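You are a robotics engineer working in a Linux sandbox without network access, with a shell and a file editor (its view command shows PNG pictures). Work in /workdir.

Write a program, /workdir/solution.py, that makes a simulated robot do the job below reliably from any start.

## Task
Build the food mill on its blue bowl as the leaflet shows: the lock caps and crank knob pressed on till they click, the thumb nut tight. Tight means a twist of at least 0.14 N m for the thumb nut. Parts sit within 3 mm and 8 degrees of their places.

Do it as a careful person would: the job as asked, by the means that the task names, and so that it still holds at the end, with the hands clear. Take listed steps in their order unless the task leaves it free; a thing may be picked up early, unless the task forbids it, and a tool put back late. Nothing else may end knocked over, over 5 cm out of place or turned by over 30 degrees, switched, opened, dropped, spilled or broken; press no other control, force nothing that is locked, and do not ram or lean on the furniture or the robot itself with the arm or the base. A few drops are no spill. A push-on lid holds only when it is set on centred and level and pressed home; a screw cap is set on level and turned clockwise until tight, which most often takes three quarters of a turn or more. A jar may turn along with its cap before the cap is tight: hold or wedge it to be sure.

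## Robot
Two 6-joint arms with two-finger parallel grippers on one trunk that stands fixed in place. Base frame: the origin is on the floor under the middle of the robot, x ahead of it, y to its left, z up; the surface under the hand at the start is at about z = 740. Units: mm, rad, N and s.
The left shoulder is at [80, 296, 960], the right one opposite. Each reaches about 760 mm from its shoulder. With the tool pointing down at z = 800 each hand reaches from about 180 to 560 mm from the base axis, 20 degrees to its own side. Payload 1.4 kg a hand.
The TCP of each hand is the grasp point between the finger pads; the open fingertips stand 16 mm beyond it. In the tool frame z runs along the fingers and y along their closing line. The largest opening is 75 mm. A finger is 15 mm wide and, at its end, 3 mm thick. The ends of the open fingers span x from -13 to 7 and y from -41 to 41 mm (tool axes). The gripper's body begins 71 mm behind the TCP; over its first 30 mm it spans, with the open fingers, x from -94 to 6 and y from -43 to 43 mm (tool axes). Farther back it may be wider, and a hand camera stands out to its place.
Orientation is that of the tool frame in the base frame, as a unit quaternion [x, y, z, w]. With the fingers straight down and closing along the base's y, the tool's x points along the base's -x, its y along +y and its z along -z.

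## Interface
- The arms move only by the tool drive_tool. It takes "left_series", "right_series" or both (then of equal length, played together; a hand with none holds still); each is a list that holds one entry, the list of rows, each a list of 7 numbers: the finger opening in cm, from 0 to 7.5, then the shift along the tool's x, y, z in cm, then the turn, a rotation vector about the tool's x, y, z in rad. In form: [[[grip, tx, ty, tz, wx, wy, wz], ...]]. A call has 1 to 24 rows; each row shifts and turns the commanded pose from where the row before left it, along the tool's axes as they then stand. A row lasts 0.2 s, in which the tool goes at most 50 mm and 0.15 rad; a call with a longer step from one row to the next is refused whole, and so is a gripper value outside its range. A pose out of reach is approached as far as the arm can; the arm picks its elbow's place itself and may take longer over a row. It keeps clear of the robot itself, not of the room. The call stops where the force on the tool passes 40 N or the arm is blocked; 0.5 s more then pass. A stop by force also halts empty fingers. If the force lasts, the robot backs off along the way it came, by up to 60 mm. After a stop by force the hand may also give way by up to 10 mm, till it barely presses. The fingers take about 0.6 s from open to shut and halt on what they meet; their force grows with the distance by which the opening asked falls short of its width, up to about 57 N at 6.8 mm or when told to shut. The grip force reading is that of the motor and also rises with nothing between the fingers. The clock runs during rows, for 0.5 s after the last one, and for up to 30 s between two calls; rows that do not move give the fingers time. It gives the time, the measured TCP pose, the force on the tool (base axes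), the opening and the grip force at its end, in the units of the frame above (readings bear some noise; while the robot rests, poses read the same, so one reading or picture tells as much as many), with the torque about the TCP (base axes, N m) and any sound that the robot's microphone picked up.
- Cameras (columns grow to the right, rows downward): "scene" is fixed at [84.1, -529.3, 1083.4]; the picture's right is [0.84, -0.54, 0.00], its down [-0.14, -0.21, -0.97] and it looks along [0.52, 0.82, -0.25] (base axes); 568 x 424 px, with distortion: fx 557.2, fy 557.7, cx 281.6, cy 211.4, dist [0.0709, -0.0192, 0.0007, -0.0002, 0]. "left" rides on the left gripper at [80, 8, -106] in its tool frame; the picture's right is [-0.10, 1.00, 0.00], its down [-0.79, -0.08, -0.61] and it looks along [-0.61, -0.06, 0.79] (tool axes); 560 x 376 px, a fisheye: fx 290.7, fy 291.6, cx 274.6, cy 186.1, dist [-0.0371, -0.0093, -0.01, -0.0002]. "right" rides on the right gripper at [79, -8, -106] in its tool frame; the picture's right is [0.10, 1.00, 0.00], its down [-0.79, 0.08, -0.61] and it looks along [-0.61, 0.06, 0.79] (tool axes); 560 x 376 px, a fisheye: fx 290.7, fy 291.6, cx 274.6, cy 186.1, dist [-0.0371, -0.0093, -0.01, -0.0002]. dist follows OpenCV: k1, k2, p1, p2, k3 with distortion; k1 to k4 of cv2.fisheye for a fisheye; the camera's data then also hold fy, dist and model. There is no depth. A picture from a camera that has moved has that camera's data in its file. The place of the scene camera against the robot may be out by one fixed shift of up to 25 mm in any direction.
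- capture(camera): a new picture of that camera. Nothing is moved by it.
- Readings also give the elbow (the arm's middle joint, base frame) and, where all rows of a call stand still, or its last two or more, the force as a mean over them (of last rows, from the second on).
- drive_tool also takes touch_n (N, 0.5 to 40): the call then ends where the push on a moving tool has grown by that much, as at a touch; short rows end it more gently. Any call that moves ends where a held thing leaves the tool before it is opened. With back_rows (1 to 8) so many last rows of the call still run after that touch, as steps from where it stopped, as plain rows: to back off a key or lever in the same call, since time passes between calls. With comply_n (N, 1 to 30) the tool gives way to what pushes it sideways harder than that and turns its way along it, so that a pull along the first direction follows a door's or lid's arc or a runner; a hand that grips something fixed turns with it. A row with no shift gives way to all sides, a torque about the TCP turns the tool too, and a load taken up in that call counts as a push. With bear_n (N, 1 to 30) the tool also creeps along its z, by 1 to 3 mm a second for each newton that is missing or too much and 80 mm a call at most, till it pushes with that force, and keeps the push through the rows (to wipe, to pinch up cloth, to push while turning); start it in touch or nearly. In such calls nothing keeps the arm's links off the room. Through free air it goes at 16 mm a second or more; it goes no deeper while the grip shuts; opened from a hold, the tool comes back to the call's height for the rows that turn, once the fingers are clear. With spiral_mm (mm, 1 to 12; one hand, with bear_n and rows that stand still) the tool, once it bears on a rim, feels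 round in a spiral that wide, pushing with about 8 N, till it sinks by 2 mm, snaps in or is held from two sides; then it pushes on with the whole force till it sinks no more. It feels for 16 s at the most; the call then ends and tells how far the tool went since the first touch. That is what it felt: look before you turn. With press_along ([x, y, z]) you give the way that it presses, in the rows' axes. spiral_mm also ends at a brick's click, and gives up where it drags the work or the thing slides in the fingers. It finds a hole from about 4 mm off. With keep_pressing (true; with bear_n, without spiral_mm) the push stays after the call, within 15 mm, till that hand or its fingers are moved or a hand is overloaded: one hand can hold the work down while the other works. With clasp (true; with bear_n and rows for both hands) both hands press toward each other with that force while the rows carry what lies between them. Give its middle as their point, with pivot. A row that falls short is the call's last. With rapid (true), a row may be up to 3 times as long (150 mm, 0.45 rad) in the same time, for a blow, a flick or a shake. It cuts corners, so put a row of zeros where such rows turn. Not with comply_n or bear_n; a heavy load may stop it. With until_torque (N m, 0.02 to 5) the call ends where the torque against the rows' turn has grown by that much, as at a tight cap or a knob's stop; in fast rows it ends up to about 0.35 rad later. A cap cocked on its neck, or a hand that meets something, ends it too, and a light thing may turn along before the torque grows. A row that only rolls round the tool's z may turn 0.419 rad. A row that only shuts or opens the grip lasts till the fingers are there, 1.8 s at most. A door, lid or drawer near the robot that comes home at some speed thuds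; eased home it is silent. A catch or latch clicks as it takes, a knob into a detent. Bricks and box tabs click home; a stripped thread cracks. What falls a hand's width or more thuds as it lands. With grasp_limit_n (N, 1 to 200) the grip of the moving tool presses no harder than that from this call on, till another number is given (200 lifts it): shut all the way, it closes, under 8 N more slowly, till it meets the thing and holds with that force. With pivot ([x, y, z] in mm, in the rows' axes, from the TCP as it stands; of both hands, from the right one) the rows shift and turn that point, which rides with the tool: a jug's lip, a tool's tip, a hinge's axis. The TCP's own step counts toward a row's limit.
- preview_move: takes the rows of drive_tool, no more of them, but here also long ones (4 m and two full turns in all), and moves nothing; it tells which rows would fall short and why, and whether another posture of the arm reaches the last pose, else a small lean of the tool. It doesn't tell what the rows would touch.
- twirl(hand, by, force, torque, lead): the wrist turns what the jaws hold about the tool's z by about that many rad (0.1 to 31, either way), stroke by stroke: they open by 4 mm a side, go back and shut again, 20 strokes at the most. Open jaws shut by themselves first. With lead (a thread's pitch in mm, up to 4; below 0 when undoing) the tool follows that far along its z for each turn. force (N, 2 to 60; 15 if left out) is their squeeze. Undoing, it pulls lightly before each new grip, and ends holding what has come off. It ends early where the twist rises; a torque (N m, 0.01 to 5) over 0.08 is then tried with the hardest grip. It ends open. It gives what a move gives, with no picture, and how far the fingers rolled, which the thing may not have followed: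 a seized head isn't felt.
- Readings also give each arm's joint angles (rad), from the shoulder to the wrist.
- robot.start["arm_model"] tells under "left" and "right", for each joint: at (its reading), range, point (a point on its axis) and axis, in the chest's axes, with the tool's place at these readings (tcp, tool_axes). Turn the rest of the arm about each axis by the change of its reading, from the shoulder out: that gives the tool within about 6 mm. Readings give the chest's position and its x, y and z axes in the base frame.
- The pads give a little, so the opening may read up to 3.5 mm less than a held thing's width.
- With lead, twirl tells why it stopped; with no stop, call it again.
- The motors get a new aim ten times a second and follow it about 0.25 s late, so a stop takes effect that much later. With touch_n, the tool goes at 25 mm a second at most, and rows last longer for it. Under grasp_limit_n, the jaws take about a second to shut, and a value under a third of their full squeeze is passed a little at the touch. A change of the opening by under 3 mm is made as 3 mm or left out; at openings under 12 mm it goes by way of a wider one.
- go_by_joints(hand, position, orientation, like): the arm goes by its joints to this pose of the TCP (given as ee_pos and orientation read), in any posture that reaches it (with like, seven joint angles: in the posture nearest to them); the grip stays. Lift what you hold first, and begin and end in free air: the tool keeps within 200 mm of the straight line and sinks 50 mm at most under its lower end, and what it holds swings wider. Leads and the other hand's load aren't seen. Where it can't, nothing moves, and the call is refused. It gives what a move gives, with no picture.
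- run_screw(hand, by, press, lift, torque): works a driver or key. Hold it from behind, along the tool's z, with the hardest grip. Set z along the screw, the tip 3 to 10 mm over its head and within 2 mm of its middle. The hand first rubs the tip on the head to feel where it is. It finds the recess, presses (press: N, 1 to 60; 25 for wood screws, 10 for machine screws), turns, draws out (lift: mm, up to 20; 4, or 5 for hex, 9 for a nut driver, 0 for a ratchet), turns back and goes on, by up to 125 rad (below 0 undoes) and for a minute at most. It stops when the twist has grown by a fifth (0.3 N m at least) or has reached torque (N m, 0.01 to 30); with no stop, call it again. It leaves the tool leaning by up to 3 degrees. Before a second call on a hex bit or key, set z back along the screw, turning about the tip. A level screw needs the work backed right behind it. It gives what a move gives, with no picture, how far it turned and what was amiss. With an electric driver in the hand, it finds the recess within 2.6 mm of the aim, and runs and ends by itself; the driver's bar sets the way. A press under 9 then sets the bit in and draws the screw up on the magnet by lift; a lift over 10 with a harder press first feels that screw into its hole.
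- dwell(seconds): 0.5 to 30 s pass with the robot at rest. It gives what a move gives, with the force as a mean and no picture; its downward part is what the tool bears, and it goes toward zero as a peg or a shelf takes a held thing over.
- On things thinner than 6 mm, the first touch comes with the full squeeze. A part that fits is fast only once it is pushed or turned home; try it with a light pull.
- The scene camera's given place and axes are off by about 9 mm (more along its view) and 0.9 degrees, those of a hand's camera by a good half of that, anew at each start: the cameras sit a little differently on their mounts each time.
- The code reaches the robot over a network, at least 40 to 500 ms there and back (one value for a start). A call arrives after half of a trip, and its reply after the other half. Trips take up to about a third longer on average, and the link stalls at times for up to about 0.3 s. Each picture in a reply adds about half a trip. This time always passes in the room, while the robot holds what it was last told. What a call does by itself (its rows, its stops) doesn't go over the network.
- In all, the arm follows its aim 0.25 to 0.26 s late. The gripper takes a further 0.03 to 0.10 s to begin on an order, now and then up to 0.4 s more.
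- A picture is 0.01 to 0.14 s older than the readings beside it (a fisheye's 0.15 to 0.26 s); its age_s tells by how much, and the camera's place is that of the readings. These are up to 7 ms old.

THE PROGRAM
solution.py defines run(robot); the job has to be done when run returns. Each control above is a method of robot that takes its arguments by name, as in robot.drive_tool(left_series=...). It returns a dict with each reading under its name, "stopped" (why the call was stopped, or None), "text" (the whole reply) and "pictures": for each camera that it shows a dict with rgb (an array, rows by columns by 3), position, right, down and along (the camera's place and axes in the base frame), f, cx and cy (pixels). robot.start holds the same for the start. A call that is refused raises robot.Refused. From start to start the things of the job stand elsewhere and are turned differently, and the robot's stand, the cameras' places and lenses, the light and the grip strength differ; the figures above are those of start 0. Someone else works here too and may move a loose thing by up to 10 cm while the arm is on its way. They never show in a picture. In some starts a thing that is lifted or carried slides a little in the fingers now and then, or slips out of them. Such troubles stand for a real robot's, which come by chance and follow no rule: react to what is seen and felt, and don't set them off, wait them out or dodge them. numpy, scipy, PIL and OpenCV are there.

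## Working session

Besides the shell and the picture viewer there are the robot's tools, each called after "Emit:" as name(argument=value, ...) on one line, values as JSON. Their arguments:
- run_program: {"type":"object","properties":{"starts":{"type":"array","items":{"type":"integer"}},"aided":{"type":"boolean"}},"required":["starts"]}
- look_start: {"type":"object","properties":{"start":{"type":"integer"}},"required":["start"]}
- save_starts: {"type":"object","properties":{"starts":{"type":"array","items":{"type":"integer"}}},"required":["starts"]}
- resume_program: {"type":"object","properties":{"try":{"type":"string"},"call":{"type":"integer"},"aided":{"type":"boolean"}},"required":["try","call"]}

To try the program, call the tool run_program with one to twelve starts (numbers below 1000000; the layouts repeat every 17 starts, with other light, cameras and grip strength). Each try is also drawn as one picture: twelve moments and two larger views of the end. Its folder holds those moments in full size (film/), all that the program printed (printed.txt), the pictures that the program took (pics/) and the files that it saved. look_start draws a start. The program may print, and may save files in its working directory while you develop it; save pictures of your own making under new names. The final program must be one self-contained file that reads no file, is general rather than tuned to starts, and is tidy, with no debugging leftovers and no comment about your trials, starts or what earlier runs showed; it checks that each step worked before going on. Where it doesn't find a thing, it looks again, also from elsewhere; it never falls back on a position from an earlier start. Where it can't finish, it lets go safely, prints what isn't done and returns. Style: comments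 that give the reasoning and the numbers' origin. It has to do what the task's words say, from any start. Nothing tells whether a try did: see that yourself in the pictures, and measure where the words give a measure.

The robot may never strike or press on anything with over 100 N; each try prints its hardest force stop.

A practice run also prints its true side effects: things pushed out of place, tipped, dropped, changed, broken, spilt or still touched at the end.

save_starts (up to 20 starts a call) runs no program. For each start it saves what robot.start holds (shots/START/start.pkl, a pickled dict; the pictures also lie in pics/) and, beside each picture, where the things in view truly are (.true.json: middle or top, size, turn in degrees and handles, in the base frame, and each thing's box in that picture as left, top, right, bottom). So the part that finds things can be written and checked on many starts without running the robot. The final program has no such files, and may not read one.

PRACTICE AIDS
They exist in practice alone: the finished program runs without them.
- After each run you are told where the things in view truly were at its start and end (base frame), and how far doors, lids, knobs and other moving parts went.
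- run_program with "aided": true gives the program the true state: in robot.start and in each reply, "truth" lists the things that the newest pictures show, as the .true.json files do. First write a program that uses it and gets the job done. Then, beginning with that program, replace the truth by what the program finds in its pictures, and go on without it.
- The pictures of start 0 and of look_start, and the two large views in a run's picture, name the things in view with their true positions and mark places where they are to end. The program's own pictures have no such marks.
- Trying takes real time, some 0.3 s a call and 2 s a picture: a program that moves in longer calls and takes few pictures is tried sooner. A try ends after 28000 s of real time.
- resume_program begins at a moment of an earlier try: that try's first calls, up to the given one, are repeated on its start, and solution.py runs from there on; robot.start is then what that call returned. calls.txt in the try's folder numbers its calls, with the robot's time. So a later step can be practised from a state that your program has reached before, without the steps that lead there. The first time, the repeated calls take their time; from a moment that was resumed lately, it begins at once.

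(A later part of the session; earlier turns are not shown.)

Emit:
run_program(starts=[200,201,202,203,204,205,206,207,208,209,210,211], aided=false)

```text
start 200: the program ran to its end; ended at 1692 s after 1435 calls; force stops 0; side effects: none; picture: runs/064_start200/film.png
truly, at the start (base frame, mm): mill bowl middle [552.0, 141.0, 771.0], turned -104.0 degrees; mill hopper middle [590.0, 355.0, 786.0], turned -76.0 degrees; sieve disc middle [639.0, -139.0, 754.0], turned 37.0 degrees; mill rotor middle [593.0, -14.0, 790.0], turned -54.0 degrees; rotor spring middle [351.0, -168.0, 750.0], turned 94.0 degrees; spring collar middle [332.0, 415.0, 745.0], turned 42.0 degrees; mill bridge middle [478.0, -90.0, 745.0], turned -169.0 degrees; mill crank middle [403.0, 421.0, 753.0], turned 160.0 degrees; lock cap middle [366.0, 293.0, 748.0], turned 57.0 degrees; lock cap middle [386.0, 73.0, 748.0], turned 105.0 degrees; thumb nut middle [404.0, 211.0, 751.0], turned 48.0 degrees; crank knob middle [349.0, 107.0, 751.0], turned 68.0 degrees; red tin lid middle [359.0, -271.0, 746.0], turned -91.0 degrees; annatto tin middle [444.0, -272.0, 764.0], turned -91.0 degrees; orange tin lid middle [358.0, -351.0, 746.0], turned -91.0 degrees; thyme tin middle [443.0, -352.0, 764.0], turned -91.0 degrees
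truly, at the end (base frame, mm): mill bowl middle [555.0, 140.0, 771.0], turned -105.0 degrees; mill hopper middle [554.0, 140.0, 830.0], turned -33.0 degrees; sieve disc middle [555.0, 141.0, 801.0], turned 83.0 degrees; mill rotor middle [555.0, 140.0, 840.0], turned 45.0 degrees; mill bridge middle [554.0, 141.0, 860.0], turned 147.0 degrees; mill crank middle [539.0, 122.0, 881.0], turned -133.0 degrees; lock cap middle [615.0, 100.0, 873.0], turned 39.0 degrees; lock cap middle [493.0, 180.0, 873.0], turned 121.0 degrees; thumb nut middle [555.0, 140.0, 890.0], turned 142.0 degrees; crank knob middle [522.0, 104.0, 890.0], turned 161.0 degrees; green tin lid middle [356.0, -431.0, 746.0], turned -91.0 degrees; orange tin lid middle [358.0, -351.0, 746.0], turned -91.0 degrees; chili tin middle [441.0, -432.0, 764.0], turned -91.0 degrees; thyme tin middle [443.0, -352.0, 764.0], turned -91.0 degrees; red tin lid middle [359.0, -271.0, 746.0], turned -91.0 degrees; annatto tin middle [444.0, -272.0, 764.0], turned -91.0 degrees
The food mill is built.

start 201: the program ran to its end; ended at 1707 s after 1438 calls; force stops 0; side effects: none; picture: runs/064_start201/film.png
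truly, at the start (base frame, mm): mill bowl middle [514.0, 123.0, 771.0], turned -111.0 degrees; mill hopper middle [554.0, 319.0, 786.0], turned -75.0 degrees; sieve disc middle [642.0, -178.0, 754.0], turned 57.0 degrees; mill rotor middle [539.0, -51.0, 790.0], turned -51.0 degrees; rotor spring middle [385.0, 60.0, 750.0], turned -27.0 degrees; spring collar middle [295.0, 62.0, 745.0], turned -55.0 degrees; mill bridge middle [415.0, -156.0, 745.0], turned 93.0 degrees; mill crank middle [350.0, 153.0, 753.0], turned -4.0 degrees; lock cap middle [433.0, -44.0, 748.0], turned 73.0 degrees; lock cap middle [463.0, -251.0, 748.0], turned -43.0 degrees; thumb nut middle [440.0, 237.0, 751.0], turned -65.0 degrees; crank knob middle [299.0, 276.0, 751.0], turned 119.0 degrees; red tin lid middle [324.0, -306.0, 746.0], turned -91.0 degrees; annatto tin middle [409.0, -307.0, 764.0], turned -91.0 degrees; orange tin lid middle [322.0, -386.0, 746.0], turned -91.0 degrees; thyme tin middle [407.0, -387.0, 764.0], turned -91.0 degrees
truly, at the end (base frame, mm): mill bowl middle [516.0, 123.0, 771.0], turned -111.0 degrees; mill hopper middle [516.0, 124.0, 830.0], turned -38.0 degrees; sieve disc middle [517.0, 124.0, 801.0], turned 110.0 degrees; mill rotor middle [517.0, 124.0, 840.0], turned -152.0 degrees; mill bridge middle [517.0, 124.0, 860.0], turned 142.0 degrees; mill crank middle [496.0, 113.0, 881.0], turned -154.0 degrees; lock cap middle [573.0, 79.0, 873.0], turned 96.0 degrees; lock cap middle [458.0, 169.0, 873.0], turned 25.0 degrees; thumb nut middle [517.0, 124.0, 890.0], turned 149.0 degrees; crank knob middle [474.0, 102.0, 890.0], turned 145.0 degrees; orange tin lid middle [322.0, -386.0, 746.0], turned -91.0 degrees; green tin lid middle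 [321.0, -466.0, 746.0], turned -91.0 degrees; thyme tin middle [407.0, -387.0, 764.0], turned -91.0 degrees; chili tin middle [406.0, -467.0, 764.0], turned -91.0 degrees; red tin lid middle [324.0, -306.0, 746.0], turned -91.0 degrees; annatto tin middle [409.0, -307.0, 764.0], turned -91.0 degrees
The food mill is built.

start 202: the program ran to its end; ended at 1561 s after 1555 calls; force stops 0; side effects: none; picture: runs/064_start202/film.png
truly, at the start (base frame, mm): mill bowl middle [481.0, 92.0, 771.0], turned -96.0 degrees; mill hopper middle [573.0, 342.0, 786.0], turned 44.0 degrees; sieve disc middle [317.0, -215.0, 754.0], turned 116.0 degrees; mill rotor middle [550.0, -85.0, 790.0], turned -43.0 degrees; rotor spring middle [387.0, -29.0, 750.0], turned 116.0 degrees; spring collar middle [296.0, 334.0, 745.0], turned -30.0 degrees; mill bridge middle [485.0, -134.0, 745.0], turned -35.0 degrees; mill crank middle [399.0, 300.0, 753.0], turned 122.0 degrees; lock cap middle [290.0, 17.0, 748.0], turned 168.0 degrees; lock cap middle [283.0, 124.0, 748.0], turned 7.0 degrees; thumb nut middle [244.0, -102.0, 751.0], turned 38.0 degrees; crank knob middle [331.0, -71.0, 751.0], turned -13.0 degrees; annatto tin middle [373.0, -343.0, 764.0], turned -91.0 degrees; red tin lid middle [288.0, -341.0, 746.0], turned -91.0 degrees; thyme tin middle [372.0, -423.0, 764.0], turned -91.0 degrees; orange tin lid middle [287.0, -421.0, 746.0], turned -91.0 degrees
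truly, at the end (base frame, mm): mill bowl middle [481.0, 92.0, 771.0], turned -97.0 degrees; mill hopper middle [480.0, 91.0, 830.0], turned -11.0 degrees; sieve disc middle [479.0, 90.0, 801.0], turned 154.0 degrees; mill rotor middle [479.0, 90.0, 840.0], turned -86.0 degrees; rotor spring middle [479.0, 90.0, 834.0], turned 92.0 degrees; spring collar middle [479.0, 90.0, 849.0], turned -172.0 degrees; mill bridge middle [479.0, 91.0, 860.0], turned -11.0 degrees; mill crank middle [477.0, 114.0, 881.0], turned 93.0 degrees; lock cap middle [552.0, 77.0, 873.0], turned -174.0 degrees; lock cap middle [408.0, 105.0, 873.0], turned 26.0 degrees; thumb nut middle [479.0, 90.0, 890.0], turned 39.0 degrees; crank knob middle [476.0, 139.0, 890.0], turned 157.0 degrees; thyme tin middle [372.0, -423.0, 764.0], turned -91.0 degrees; orange tin lid middle [287.0, -421.0, 746.0], turned -91.0 degrees; annatto tin middle [373.0, -343.0, 764.0], turned -91.0 degrees; red tin lid middle [288.0, -341.0, 746.0], turned -91.0 degrees
The food mill is built.

start 203: the program ran to its end; ended at 1574 s after 1406 calls; force stops 0; side effects: none; picture: runs/064_start203/film.png
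truly, at the start (base frame, mm): mill bowl middle [515.0, 191.0, 771.0], turned -112.0 degrees; mill hopper middle [461.0, 423.0, 786.0], turned -58.0 degrees; sieve disc middle [449.0, -2.0, 754.0], turned 161.0 degrees; mill rotor middle [584.0, 15.0, 790.0], turned -47.0 degrees; rotor spring middle [340.0, 28.0, 750.0], turned -4.0 degrees; spring collar middle [348.0, 214.0, 745.0], turned -105.0 degrees; mill bridge middle [329.0, -112.0, 745.0], turned -147.0 degrees; mill crank middle [371.0, 128.0, 753.0], turned 162.0 degrees; lock cap middle [360.0, 64.0, 748.0], turned -82.0 degrees; lock cap middle [311.0, -3.0, 748.0], turned -27.0 degrees; thumb nut middle [561.0, -130.0, 751.0], turned 154.0 degrees; crank knob middle [325.0, 279.0, 751.0], turned 156.0 degrees; red tin lid middle [324.0, -235.0, 746.0], turned -91.0 degrees; annatto tin middle [409.0, -237.0, 764.0], turned -91.0 degrees; orange tin lid middle [322.0, -315.0, 746.0], turned -91.0 degrees; thyme tin middle [407.0, -317.0, 764.0], turned -91.0 degrees
truly, at the end (base frame, mm): mill bowl middle [515.0, 191.0, 771.0], turned -114.0 degrees; mill hopper middle [515.0, 192.0, 830.0], turned -34.0 degrees; sieve disc middle [515.0, 192.0, 801.0], turned -179.0 degrees; mill rotor middle [515.0, 192.0, 840.0], turned -67.0 degrees; rotor spring middle [515.0, 192.0, 834.0], turned -17.0 degrees; spring collar middle [515.0, 192.0, 849.0], turned -131.0 degrees; mill bridge middle [514.0, 192.0, 860.0], turned 146.0 degrees; mill crank middle [504.0, 213.0, 881.0], turned 115.0 degrees; lock cap middle [454.0, 233.0, 873.0], turned -43.0 degrees; lock cap middle [575.0, 150.0, 873.0], turned 7.0 degrees; thumb nut middle [515.0, 192.0, 890.0], turned 153.0 degrees; crank knob middle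 [494.0, 236.0, 890.0], turned 161.0 degrees; green tin lid middle [321.0, -395.0, 746.0], turned -91.0 degrees; chili tin middle [406.0, -397.0, 764.0], turned -91.0 degrees; orange tin lid middle [322.0, -315.0, 746.0], turned -91.0 degrees; thyme tin middle [407.0, -317.0, 764.0], turned -91.0 degrees
Setback: the left arm was stopped: stopped in row 9 (left hand): the held thing left the tool; the commanded pose is now the measured one.
The food mill is built.

start 204: the program ran to its end; ended at 1638 s after 1383 calls; force stops 0; side effects: none; picture: runs/064_start204/film.png
truly, at the start (base frame, mm): mill bowl middle [525.0, 252.0, 771.0], turned -91.0 degrees; mill hopper middle [553.0, 457.0, 786.0], turned -79.0 degrees; sieve disc middle [614.0, -77.0, 754.0], turned -123.0 degrees; mill rotor middle [570.0, 109.0, 790.0], turned -51.0 degrees; rotor spring middle [348.0, 419.0, 750.0], turned 7.0 degrees; spring collar middle [342.0, 238.0, 745.0], turned -31.0 degrees; mill bridge middle [449.0, -15.0, 745.0], turned 49.0 degrees; mill crank middle [382.0, 536.0, 753.0], turned 162.0 degrees; lock cap middle [413.0, 94.0, 748.0], turned 126.0 degrees; lock cap middle [384.0, 294.0, 748.0], turned 119.0 degrees; thumb nut middle [409.0, 190.0, 751.0], turned 179.0 degrees; crank knob middle [300.0, 105.0, 751.0], turned -149.0 degrees; red tin lid middle [324.0, -165.0, 746.0], turned -91.0 degrees; annatto tin middle [409.0, -166.0, 764.0], turned -91.0 degrees; orange tin lid middle [322.0, -245.0, 746.0], turned -91.0 degrees; thyme tin middle [407.0, -246.0, 764.0], turned -91.0 degrees
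truly, at the end (base frame, mm): mill bowl middle [526.0, 254.0, 771.0], turned -93.0 degrees; mill hopper middle [527.0, 254.0, 830.0], turned -167.0 degrees; sieve disc middle [527.0, 255.0, 801.0], turned -48.0 degrees; mill rotor middle [527.0, 254.0, 840.0], turned -64.0 degrees; rotor spring middle [527.0, 254.0, 834.0], turned -60.0 degrees; mill bridge middle [527.0, 255.0, 860.0], turned 13.0 degrees; mill crank middle [516.0, 276.0, 881.0], turned 114.0 degrees; lock cap middle [456.0, 237.0, 873.0], turned 154.0 degrees; lock cap middle [598.0, 271.0, 873.0], turned 112.0 degrees; thumb nut middle [527.0, 254.0, 890.0], turned 137.0 degrees; crank knob middle [506.0, 298.0, 890.0], turned -168.0 degrees; green tin lid middle [321.0, -324.0, 746.0], turned -91.0 degrees; chili tin middle [406.0, -326.0, 764.0], turned -91.0 degrees; spacer tube middle [318.0, -544.0, 765.0], turned -91.0 degrees; basil tin middle [403.0, -546.0, 766.0], turned -91.0 degrees; orange tin lid middle [322.0, -245.0, 746.0], turned -91.0 degrees
The food mill is built.

start 205: the program ran to its end; ended at 1459 s after 1359 calls; force stops 0; side effects: none; picture: runs/064_start205/film.png
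truly, at the start (base frame, mm): mill bowl middle [517.0, 151.0, 771.0], turned -95.0 degrees; mill hopper middle [565.0, 402.0, 786.0], turned 151.0 degrees; sieve disc middle [661.0, -114.0, 754.0], turned 120.0 degrees; mill rotor middle [565.0, -28.0, 790.0], turned -34.0 degrees; rotor spring middle [371.0, 309.0, 750.0], turned 60.0 degrees; spring collar middle [420.0, 287.0, 745.0], turned -24.0 degrees; mill bridge middle [427.0, -141.0, 745.0], turned 49.0 degrees; mill crank middle [360.0, 448.0, 753.0], turned -118.0 degrees; lock cap middle [476.0, 21.0, 748.0], turned 60.0 degrees; lock cap middle [336.0, 255.0, 748.0], turned 20.0 degrees; thumb nut middle [386.0, -106.0, 751.0], turned -135.0 degrees; crank knob middle [358.0, 53.0, 751.0], turned 75.0 degrees; green tin lid middle [356.0, -431.0, 746.0], turned -91.0 degrees; orange tin lid middle [358.0, -351.0, 746.0], turned -91.0 degrees; chili tin middle [441.0, -432.0, 764.0], turned -91.0 degrees; thyme tin middle [443.0, -352.0, 764.0], turned -91.0 degrees
truly, at the end (base frame, mm): mill bowl middle [518.0, 149.0, 771.0], turned -96.0 degrees; mill hopper middle [519.0, 149.0, 830.0], turned 145.0 degrees; sieve disc middle [520.0, 148.0, 801.0], turned 177.0 degrees; mill rotor middle [520.0, 148.0, 840.0], turned -72.0 degrees; mill bridge middle [519.0, 149.0, 860.0], turned -35.0 degrees; mill crank middle [513.0, 171.0, 881.0], turned 105.0 degrees; lock cap middle [459.0, 191.0, 873.0], turned 69.0 degrees; lock cap middle [579.0, 107.0, 873.0], turned 15.0 degrees; thumb nut middle [520.0, 148.0, 890.0], turned -140.0 degrees; crank knob middle [507.0, 194.0, 890.0], turned 169.0 degrees; green tin lid middle [356.0, -431.0, 746.0], turned -91.0 degrees; orange tin lid middle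 [358.0, -351.0, 746.0], turned -91.0 degrees; chili tin middle [441.0, -432.0, 764.0], turned -91.0 degrees; thyme tin middle [443.0, -352.0, 764.0], turned -91.0 degrees; red tin lid middle [359.0, -271.0, 746.0], turned -91.0 degrees; annatto tin middle [444.0, -272.0, 764.0], turned -91.0 degrees
The food mill is built.

start 206: the program ran to its end; ended at 2012 s after 1569 calls; force stops 0; side effects: none; picture: runs/064_start206/film.png
truly, at the start (base frame, mm): mill bowl middle [560.0, 146.0, 771.0], turned -91.0 degrees; mill hopper middle [589.0, 351.0, 786.0], turned -79.0 degrees; sieve disc middle [653.0, -117.0, 754.0], turned -83.0 degrees; mill rotor middle [598.0, 11.0, 790.0], turned -51.0 degrees; rotor spring middle [368.0, 372.0, 750.0], turned -2.0 degrees; spring collar middle [459.0, 418.0, 745.0], turned -98.0 degrees; mill bridge middle [492.0, -75.0, 745.0], turned -120.0 degrees; mill crank middle [473.0, 244.0, 753.0], turned 38.0 degrees; lock cap middle [326.0, -90.0, 748.0], turned -162.0 degrees; lock cap middle [584.0, -71.0, 748.0], turned -166.0 degrees; thumb nut middle [526.0, -172.0, 751.0], turned -27.0 degrees; crank knob middle [404.0, 297.0, 751.0], turned 10.0 degrees; green tin lid middle [356.0, -431.0, 746.0], turned -91.0 degrees; orange tin lid middle [358.0, -351.0, 746.0], turned -91.0 degrees; chili tin middle [441.0, -432.0, 764.0], turned -91.0 degrees; thyme tin middle [443.0, -352.0, 764.0], turned -91.0 degrees
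truly, at the end (base frame, mm): mill bowl middle [564.0, 146.0, 771.0], turned -94.0 degrees; mill hopper middle [563.0, 147.0, 830.0], turned 174.0 degrees; sieve disc middle [563.0, 148.0, 801.0], turned -38.0 degrees; mill rotor middle [563.0, 149.0, 840.0], turned 154.0 degrees; rotor spring middle [563.0, 149.0, 834.0], turned 168.0 degrees; spring collar middle [563.0, 149.0, 849.0], turned 66.0 degrees; mill bridge middle [563.0, 148.0, 860.0], turned 174.0 degrees; mill crank middle [543.0, 136.0, 881.0], turned -148.0 degrees; lock cap middle [491.0, 155.0, 873.0], turned -121.0 degrees; lock cap middle [636.0, 139.0, 873.0], turned -154.0 degrees; thumb nut middle [563.0, 149.0, 890.0], turned -148.0 degrees; crank knob middle [522.0, 122.0, 890.0], turned 162.0 degrees; green tin lid middle [356.0, -431.0, 746.0], turned -91.0 degrees; orange tin lid middle [358.0, -351.0, 746.0], turned -91.0 degrees; chili tin middle [441.0, -432.0, 764.0], turned -91.0 degrees; thyme tin middle [443.0, -352.0, 764.0], turned -91.0 degrees
The food mill is built.

start 207: the program ran to its end; ended at 2232 s after 1750 calls; force stops 1, the hardest at 40 N; side effects: none; picture: runs/064_start207/film.png
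truly, at the start (base frame, mm): mill bowl middle [527.0, 228.0, 771.0], turned 48.0 degrees; mill hopper middle [629.0, 386.0, 786.0], turned -13.0 degrees; sieve disc middle [715.0, -166.0, 754.0], turned -44.0 degrees; mill rotor middle [639.0, -33.0, 790.0], turned -86.0 degrees; rotor spring middle [440.0, 148.0, 750.0], turned 22.0 degrees; spring collar middle [395.0, 298.0, 745.0], turned -112.0 degrees; mill bridge middle [444.0, -101.0, 745.0], turned 52.0 degrees; mill crank middle [435.0, 378.0, 753.0], turned 120.0 degrees; lock cap middle [442.0, -175.0, 748.0], turned -172.0 degrees; lock cap middle [425.0, 200.0, 748.0], turned -131.0 degrees; thumb nut middle [456.0, 59.0, 751.0], turned -114.0 degrees; crank knob middle [536.0, -6.0, 751.0], turned -46.0 degrees; red tin lid middle [430.0, -271.0, 746.0], turned -91.0 degrees; annatto tin middle [515.0, -272.0, 764.0], turned -91.0 degrees; orange tin lid middle [428.0, -351.0, 746.0], turned -91.0 degrees; thyme tin middle [513.0, -352.0, 764.0], turned -91.0 degrees
truly, at the end (base frame, mm): mill bowl middle [529.0, 227.0, 771.0], turned 38.0 degrees; mill hopper middle [529.0, 227.0, 830.0], turned -39.0 degrees; sieve disc middle [529.0, 228.0, 801.0], turned -48.0 degrees; mill rotor middle [530.0, 229.0, 840.0], turned 88.0 degrees; rotor spring middle [530.0, 228.0, 834.0], turned -172.0 degrees; spring collar middle [530.0, 228.0, 849.0], turned -28.0 degrees; mill bridge middle [529.0, 228.0, 860.0], turned 141.0 degrees; mill crank middle [528.0, 205.0, 881.0], turned -96.0 degrees; lock cap middle [472.0, 273.0, 873.0], turned -149.0 degrees; lock cap middle [586.0, 182.0, 873.0], turned -156.0 degrees; thumb nut middle [530.0, 229.0, 890.0], turned 56.0 degrees; crank knob middle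 [525.0, 181.0, 890.0], turned 158.0 degrees; green tin lid middle [427.0, -431.0, 746.0], turned -91.0 degrees; orange tin lid middle [428.0, -351.0, 746.0], turned -91.0 degrees; red tin lid middle [430.0, -271.0, 746.0], turned -91.0 degrees; chili tin middle [512.0, -432.0, 764.0], turned -91.0 degrees
Setback: turning the nut was stopped: stopped in row 2 (left hand): the force on the tool passed its limit at 40 N (the readings are from after the stop); the commanded pose is now the measured one.
The food mill is built.

start 208: the program ran to its end; ended at 1591 s after 1529 calls; force stops 0; side effects: none; picture: runs/064_start208/film.png
truly, at the start (base frame, mm): mill bowl middle [561.0, 209.0, 771.0], turned -68.0 degrees; mill hopper middle [624.0, 386.0, 786.0], turned -79.0 degrees; sieve disc middle [636.0, -104.0, 754.0], turned 42.0 degrees; mill rotor middle [495.0, -54.0, 790.0], turned -135.0 degrees; rotor spring middle [502.0, 317.0, 750.0], turned 2.0 degrees; spring collar middle [494.0, 79.0, 745.0], turned -9.0 degrees; mill bridge middle [404.0, -101.0, 745.0], turned 138.0 degrees; mill crank middle [410.0, 323.0, 753.0], turned -44.0 degrees; lock cap middle [415.0, 51.0, 748.0], turned -160.0 degrees; lock cap middle [558.0, -2.0, 748.0], turned -54.0 degrees; thumb nut middle [465.0, 137.0, 751.0], turned -6.0 degrees; crank knob middle [512.0, 28.0, 751.0], turned 144.0 degrees; red tin lid middle [394.0, -235.0, 746.0], turned -91.0 degrees; annatto tin middle [479.0, -237.0, 764.0], turned -91.0 degrees; orange tin lid middle [393.0, -315.0, 746.0], turned -91.0 degrees; thyme tin middle [478.0, -317.0, 764.0], turned -91.0 degrees
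truly, at the end (base frame, mm): mill bowl middle [565.0, 209.0, 771.0], turned -68.0 degrees; mill hopper middle [564.0, 209.0, 830.0], turned -29.0 degrees; sieve disc middle [565.0, 210.0, 801.0], turned 29.0 degrees; mill rotor middle [565.0, 211.0, 840.0], turned 98.0 degrees; mill bridge middle [565.0, 210.0, 860.0], turned 151.0 degrees; mill crank middle [546.0, 196.0, 881.0], turned -144.0 degrees; lock cap middle [501.0, 245.0, 873.0], turned -141.0 degrees; lock cap middle [628.0, 173.0, 873.0], turned -40.0 degrees; thumb nut middle [565.0, 211.0, 890.0], turned -118.0 degrees; crank knob middle [526.0, 181.0, 890.0], turned -170.0 degrees; green tin lid middle [392.0, -395.0, 746.0], turned -91.0 degrees; orange tin lid middle [393.0, -315.0, 746.0], turned -91.0 degrees; chili tin middle [477.0, -397.0, 764.0], turned -91.0 degrees; thyme tin middle [478.0, -317.0, 764.0], turned -91.0 degrees; red tin lid middle [394.0, -235.0, 746.0], turned -91.0 degrees; spacer tube middle [388.0, -615.0, 765.0], turned -91.0 degrees
The food mill is built.

start 209: the program ran to its end; ended at 1480 s after 1431 calls; force stops 0; side effects: none; picture: runs/064_start209/film.png
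truly, at the start (base frame, mm): mill bowl middle [539.0, 165.0, 771.0], turned -91.0 degrees; mill hopper middle [480.0, 399.0, 786.0], turned -154.0 degrees; sieve disc middle [656.0, -142.0, 754.0], turned 159.0 degrees; mill rotor middle [609.0, 1.0, 790.0], turned -47.0 degrees; rotor spring middle [398.0, 203.0, 750.0], turned 82.0 degrees; spring collar middle [324.0, 353.0, 745.0], turned 41.0 degrees; mill bridge middle [451.0, -49.0, 745.0], turned -106.0 degrees; mill crank middle [350.0, 283.0, 753.0], turned 42.0 degrees; lock cap middle [365.0, 111.0, 748.0], turned -169.0 degrees; lock cap middle [348.0, -31.0, 748.0], turned -107.0 degrees; thumb nut middle [357.0, -118.0, 751.0], turned -101.0 degrees; crank knob middle [334.0, 78.0, 751.0], turned 105.0 degrees; green tin lid middle [356.0, -431.0, 746.0], turned -91.0 degrees; orange tin lid middle [358.0, -351.0, 746.0], turned -91.0 degrees; chili tin middle [441.0, -432.0, 764.0], turned -91.0 degrees; thyme tin middle [443.0, -352.0, 764.0], turned -91.0 degrees
truly, at the end (base frame, mm): mill bowl middle [540.0, 164.0, 771.0], turned -92.0 degrees; mill hopper middle [539.0, 165.0, 830.0], turned 163.0 degrees; sieve disc middle [538.0, 166.0, 801.0], turned -157.0 degrees; mill rotor middle [538.0, 167.0, 840.0], turned 156.0 degrees; rotor spring middle [539.0, 166.0, 834.0], turned -76.0 degrees; mill bridge middle [538.0, 166.0, 860.0], turned -17.0 degrees; mill crank middle [518.0, 154.0, 881.0], turned -148.0 degrees; lock cap middle [469.0, 187.0, 873.0], turned 173.0 degrees; lock cap middle [609.0, 144.0, 873.0], turned -74.0 degrees; thumb nut middle [538.0, 167.0, 890.0], turned 137.0 degrees; crank knob middle [497.0, 141.0, 890.0], turned 166.0 degrees; green tin lid middle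 [356.0, -431.0, 746.0], turned -91.0 degrees; orange tin lid middle [358.0, -351.0, 746.0], turned -91.0 degrees; chili tin middle [441.0, -432.0, 764.0], turned -91.0 degrees; thyme tin middle [443.0, -352.0, 764.0], turned -91.0 degrees; red tin lid middle [359.0, -271.0, 746.0], turned -91.0 degrees
The food mill is built.

start 210: the program ran to its end; ended at 1555 s after 1567 calls; force stops 0; side effects: none; picture: runs/064_start210/film.png
truly, at the start (base frame, mm): mill bowl middle [533.0, 149.0, 771.0], turned -98.0 degrees; mill hopper middle [609.0, 393.0, 786.0], turned 26.0 degrees; sieve disc middle [615.0, -153.0, 754.0], turned 49.0 degrees; mill rotor middle [632.0, -22.0, 790.0], turned -49.0 degrees; rotor spring middle [451.0, 306.0, 750.0], turned 145.0 degrees; spring collar middle [372.0, 106.0, 745.0], turned -70.0 degrees; mill bridge middle [461.0, -33.0, 745.0], turned -93.0 degrees; mill crank middle [381.0, 242.0, 753.0], turned 179.0 degrees; lock cap middle [486.0, -138.0, 748.0], turned 135.0 degrees; lock cap middle [516.0, -162.0, 748.0], turned -57.0 degrees; thumb nut middle [490.0, -200.0, 751.0], turned -153.0 degrees; crank knob middle [372.0, 38.0, 751.0], turned -61.0 degrees; red tin lid middle [359.0, -271.0, 746.0], turned -91.0 degrees; annatto tin middle [444.0, -272.0, 764.0], turned -91.0 degrees; orange tin lid middle [358.0, -351.0, 746.0], turned -91.0 degrees; thyme tin middle [443.0, -352.0, 764.0], turned -91.0 degrees
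truly, at the end (base frame, mm): mill bowl middle [536.0, 149.0, 771.0], turned -100.0 degrees; mill hopper middle [535.0, 149.0, 830.0], turned -6.0 degrees; sieve disc middle [536.0, 148.0, 801.0], turned 97.0 degrees; mill rotor middle [536.0, 148.0, 840.0], turned 41.0 degrees; rotor spring middle [537.0, 148.0, 834.0], turned -146.0 degrees; spring collar middle [536.0, 148.0, 849.0], turned 28.0 degrees; mill bridge middle [536.0, 149.0, 860.0], turned 174.0 degrees; mill crank middle [518.0, 132.0, 881.0], turned -139.0 degrees; lock cap middle [607.0, 141.0, 873.0], turned 162.0 degrees; lock cap middle [462.0, 156.0, 873.0], turned -35.0 degrees; thumb nut middle [536.0, 148.0, 890.0], turned -27.0 degrees; crank knob middle [500.0, 116.0, 890.0], turned 153.0 degrees; green tin lid middle [356.0, -431.0, 746.0], turned -91.0 degrees; orange tin lid middle [358.0, -351.0, 746.0], turned -91.0 degrees; chili tin middle [441.0, -432.0, 764.0], turned -91.0 degrees; thyme tin middle [443.0, -352.0, 764.0], turned -91.0 degrees
The food mill is built.

start 211: the program ran to its end; ended at 693 s after 598 calls; force stops 0; side effects: none; picture: runs/064_start211/film.png
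truly, at the start (base frame, mm): mill bowl middle [488.0, 225.0, 771.0], turned -104.0 degrees; mill hopper middle [547.0, 453.0, 786.0], turned 45.0 degrees; sieve disc middle [574.0, -87.0, 754.0], turned 67.0 degrees; mill rotor middle [528.0, 81.0, 790.0], turned -51.0 degrees; rotor spring middle [313.0, 345.0, 750.0], turned -172.0 degrees; spring collar middle [399.0, 399.0, 745.0], turned -108.0 degrees; mill bridge middle [410.0, 3.0, 745.0], turned -101.0 degrees; mill crank middle [420.0, 349.0, 753.0], turned 55.0 degrees; lock cap middle [477.0, -100.0, 748.0], turned 41.0 degrees; lock cap middle [262.0, 109.0, 748.0], turned 75.0 degrees; thumb nut middle [345.0, 111.0, 751.0], turned 18.0 degrees; crank knob middle [390.0, 483.0, 751.0], turned -162.0 degrees; chili tin middle [371.0, -361.0, 764.0], turned -91.0 degrees; green tin lid middle [286.0, -360.0, 746.0], turned -91.0 degrees; thyme tin middle [372.0, -281.0, 764.0], turned -91.0 degrees; orange tin lid middle [287.0, -280.0, 746.0], turned -91.0 degrees
truly, at the end (base frame, mm): mill bowl middle [488.0, 225.0, 771.0], turned -104.0 degrees; mill hopper middle [488.0, 225.0, 830.0], turned 5.0 degrees; sieve disc middle [488.0, 225.0, 801.0], turned 131.0 degrees; mill rotor middle [530.0, 168.0, 758.0], turned 88.0 degrees; rotor spring middle [313.0, 345.0, 750.0], turned -172.0 degrees; spring collar middle [399.0, 399.0, 745.0], turned -108.0 degrees; mill bridge middle [410.0, 3.0, 745.0], turned -101.0 degrees; mill crank middle [420.0, 349.0, 753.0], turned 55.0 degrees; lock cap middle [477.0, -100.0, 748.0], turned 41.0 degrees; lock cap middle [262.0, 109.0, 748.0], turned 75.0 degrees; thumb nut middle [345.0, 111.0, 751.0], turned 18.0 degrees; chili tin middle [371.0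, -361.0, 764.0], turned -91.0 degrees; green tin lid middle [286.0, -360.0, 746.0], turned -91.0 degrees; thyme tin middle [372.0, -281.0, 764.0], turned -91.0 degrees; orange tin lid middle [287.0, -280.0, 746.0], turned -91.0 degrees; spacer tube middle [282.0, -580.0, 765.0], turned -91.0 degrees
Setback: the rotor can't be made out in the fingers.
While clearing the left hand: the left arm was stopped: stopped in row 7 (left hand): the held thing left the tool; the commanded pose is now the measured one.
Setback: there is no way to hold the rotor.
Setback: there is no way to hold the rotor.
Setback: there is no way to hold the rotor.
Setback: there is no way to hold the rotor.
Setback: there is no way to hold the rotor.
Not put on: rotor, spring, collar, bridge, cap, cap, crank, nut, knob.
```

```bash
cd /workdir; ls runs/064_start211 runs/064_start211/film; ls runs/064_start211/pics | wc -l; grep -n "" runs/064_start211/calls.txt | sed -n '150,330p' | grep -v preview | cut -c1-150 | head -120
```

```text
runs/064_start211:
calls.txt
film
film.png
pics
printed.txt
solution.py

runs/064_start211/film:
00_0s.png
01_24s.png
02_62s.png
03_84s.png
04_108s.png
05_136s.png
06_183s.png
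07_230s.png
08_305s.png
09_404s.png
10_555s.png
11_693s.png
274
150:150 139.7 s drive_tool
151:151 141.0 s drive_tool
153:153 145.8 s drive_tool
156:156 149.4 s drive_tool
157:157 149.5 s capture
158:158 149.6 s capture
161:161 151.7 s drive_tool
162:162 152.5 s drive_tool
164:164 154.2 s drive_tool
165:165 154.2 s capture
166:166 154.3 s capture
167:167 155.8 s drive_tool
168:168 155.9 s capture
169:169 156.0 s capture
170:170 157.5 s drive_tool
171:171 158.7 s drive_tool
172:172 159.7 s drive_tool
173:173 160.4 s drive_tool
174:174 161.8 s drive_tool
175:175 161.9 s capture
181:181 167.6 s drive_tool
182:182 167.7 s capture
183:183 167.8 s capture
186:186 173.4 s drive_tool
187:187 173.5 s capture
188:188 177.0 s drive_tool
189:189 177.1 s capture
190:190 177.2 s capture
191:191 177.4 s capture
192:192 179.1 s drive_tool
193:193 180.3 s drive_tool
194:194 181.5 s drive_tool
195:195 182.7 s drive_tool
196:196 183.8 s drive_tool
197:197 185.0 s drive_tool
198:198 186.2 s drive_tool
199:199 186.3 s capture
200:200 186.5 s capture
201:201 187.8 s drive_tool
202:202 188.9 s drive_tool
203:203 190.1 s drive_tool
204:204 191.3 s drive_tool
205:205 192.3 s drive_tool
206:206 193.1 s drive_tool
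207:207 194.9 s drive_tool
208:208 194.9 s capture
209:209 195.2 s capture
211:211 200.2 s drive_tool
215:215 204.5 s drive_tool
216:216 204.6 s capture
219:219 206.5 s drive_tool
220:220 207.3 s drive_tool
223:223 209.8 s drive_tool
224:224 209.9 s capture
225:225 211.4 s drive_tool
226:226 211.4 s capture
227:227 212.9 s drive_tool
228:228 213.9 s drive_tool
229:229 214.7 s drive_tool
230:230 216.0 s drive_tool
231:231 216.1 s capture
232:232 216.2 s capture
233:233 217.3 s drive_tool
234:234 219.5 s drive_tool
235:235 220.4 s drive_tool
236:236 221.4 s drive_tool
237:237 222.2 s drive_tool
238:238 224.8 s drive_tool
239:239 225.8 s drive_tool
240:240 226.6 s drive_tool
241:241 227.4 s drive_tool
242:242 230.0 s drive_tool
244:244 231.2 s drive_tool
247:247 233.4 s drive_tool
248:248 233.5 s capture
251:251 236.1 s drive_tool
252:252 236.2 s capture
255:255 240.2 s drive_tool
256:256 240.3 s capture
260:260 243.1 s drive_tool
261:261 243.1 s capture
262:262 243.2 s capture
264:264 246.4 s drive_tool
267:267 250.9 s drive_tool
268:268 251.0 s capture
269:269 251.1 s capture
271:271 275.4 s drive_tool
274:274 279.3 s drive_tool
275:275 279.4 s capture
279:279 284.0 s drive_tool
280:280 287.6 s drive_tool
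281:281 287.7 s capture
283:283 294.4 s drive_tool
284:284 295.6 s drive_tool
285:285 296.4 s drive_tool
286:286 297.1 s drive_tool
287:287 299.5 s drive_tool
288:288 300.5 s drive_tool
289:289 301.5 s drive_tool
290:290 302.3 s drive_tool
291:291 304.9 s drive_tool
293:293 306.1 s drive_tool
296:296 308.1 s drive_tool
297:297 308.2 s capture
300:300 310.7 s drive_tool
301:301 310.8 s capture
304:304 314.5 s drive_tool
305:305 314.6 s capture
308:308 316.8 s drive_tool
309:309 316.9 s capture
313:313 320.1 s drive_tool
314:314 320.1 s capture
319:319 341.1 s drive_tool
320:320 341.2 s capture
324:324 344.6 s drive_tool
325:325 344.6 s capture
328:328 347.6 s drive_tool
329:329 347.7 s capture
```

View /workdir/runs/064_start211/film.png

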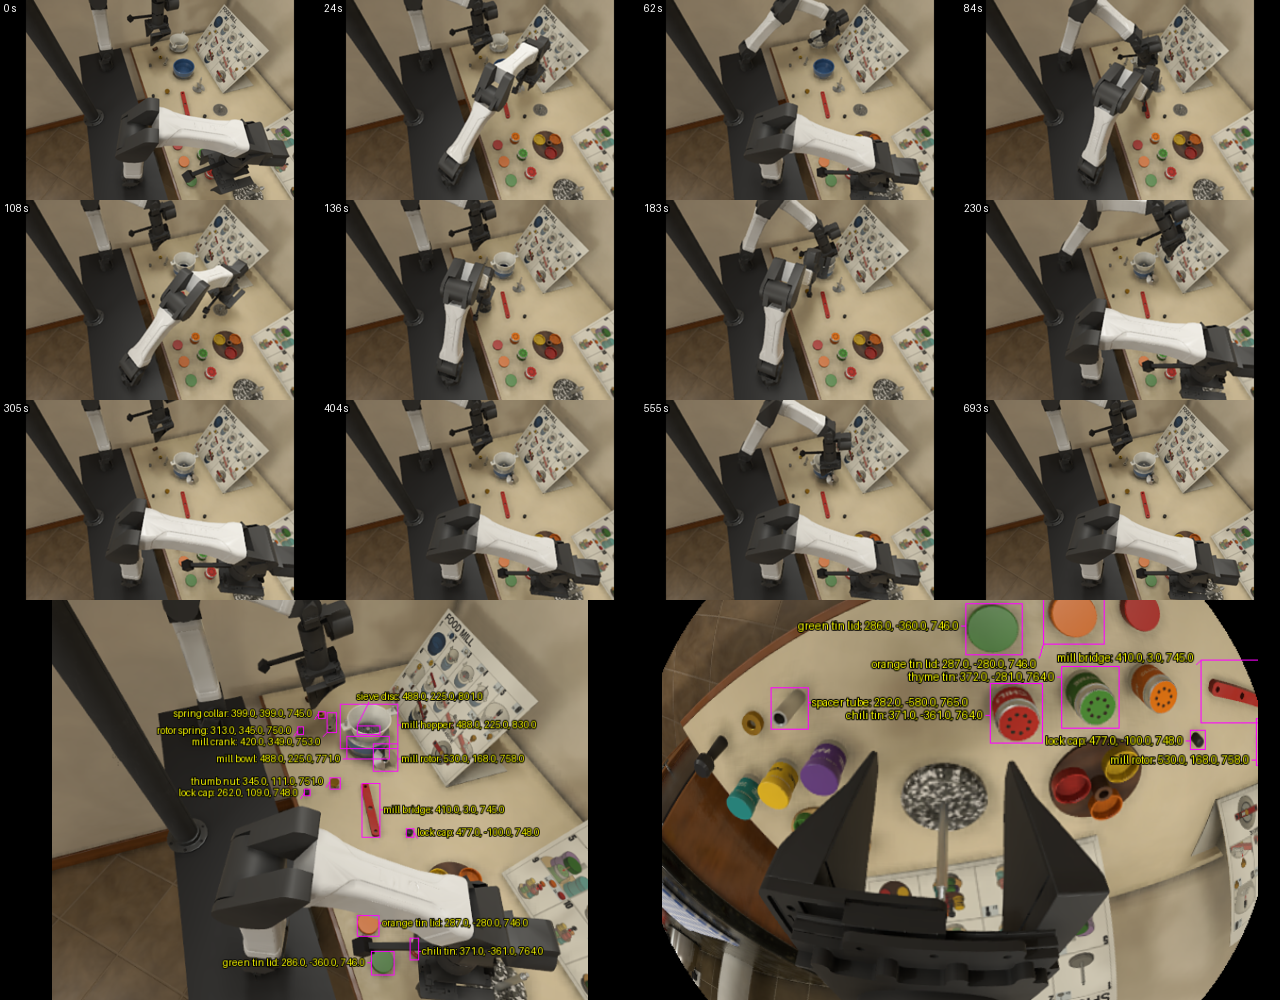

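```bash
cd /workdir; ls runs/064_start211/pics | grep png | sed -n '28,60p' | tr '\n' ' '; python - <<'E'
import cv2,glob,numpy as np
fs=sorted(glob.glob('runs/064_start211/pics/*.png'))
print(len(fs))
E
```

```text
105_left.png 106_right.png 113_left.png 114_right.png 115_right.png 126_left.png 127_left.png 128_right.png 129_right.png 138_right.png 153_right.png 155_right.png 161_right.png 165_right.png 179_left.png 180_left.png 188_left.png 189_left.png 191_left.png 192_left.png 198_left.png 206_left.png 207_left.png 212_right.png 214_left.png 215_left.png 216_right.png 225_left.png 226_right.png 235_left.png 236_right.png 244_left.png 252_left.png 137
```

```bash
cd /workdir; ls runs/064_start211/pics | grep png | sed -n '58,76p' | tr '\n' ' '; grep capture runs/064_start211/calls.txt | sed -n '48,72p' | tr '\n' ';'; python - <<'E'
import cv2,glob,numpy as np
fs=sorted(glob.glob('runs/064_start211/pics/*.png'))[59:68]
ims=[]
for f in fs:
    im=cv2.resize(cv2.imread(f),(560,376)); cv2.putText(im,f.split('/')[-1],(10,20),0,.6,(0,255,255),2); ims.append(im)
cv2.imwrite('v/a.png',np.vstack([np.hstack(ims[i:i+3]) for i in range(0,9,3)]))
E
```

```text
236_right.png 244_left.png 252_left.png 254_left.png 260_left.png 261_left.png 278_left.png 282_left.png 286_left.png 292_left.png 293_left.png 299_right.png 300_right.png 307_left.png 314_left.png 331_left.png 335_left.png 339_left.png 343_left.png 187 173.5 s capture;189 177.1 s capture;190 177.2 s capture;191 177.4 s capture;199 186.3 s capture;200 186.5 s capture;208 194.9 s capture;209 195.2 s capture;216 204.6 s capture;224 209.9 s capture;226 211.4 s capture;231 216.1 s capture;232 216.2 s capture;248 233.5 s capture;252 236.2 s capture;256 240.3 s capture;261 243.1 s capture;262 243.2 s capture;268 251.0 s capture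;269 251.1 s capture;275 279.4 s capture;281 287.7 s capture;297 308.2 s capture;301 310.8 s capture;305 314.6 s capture;
```

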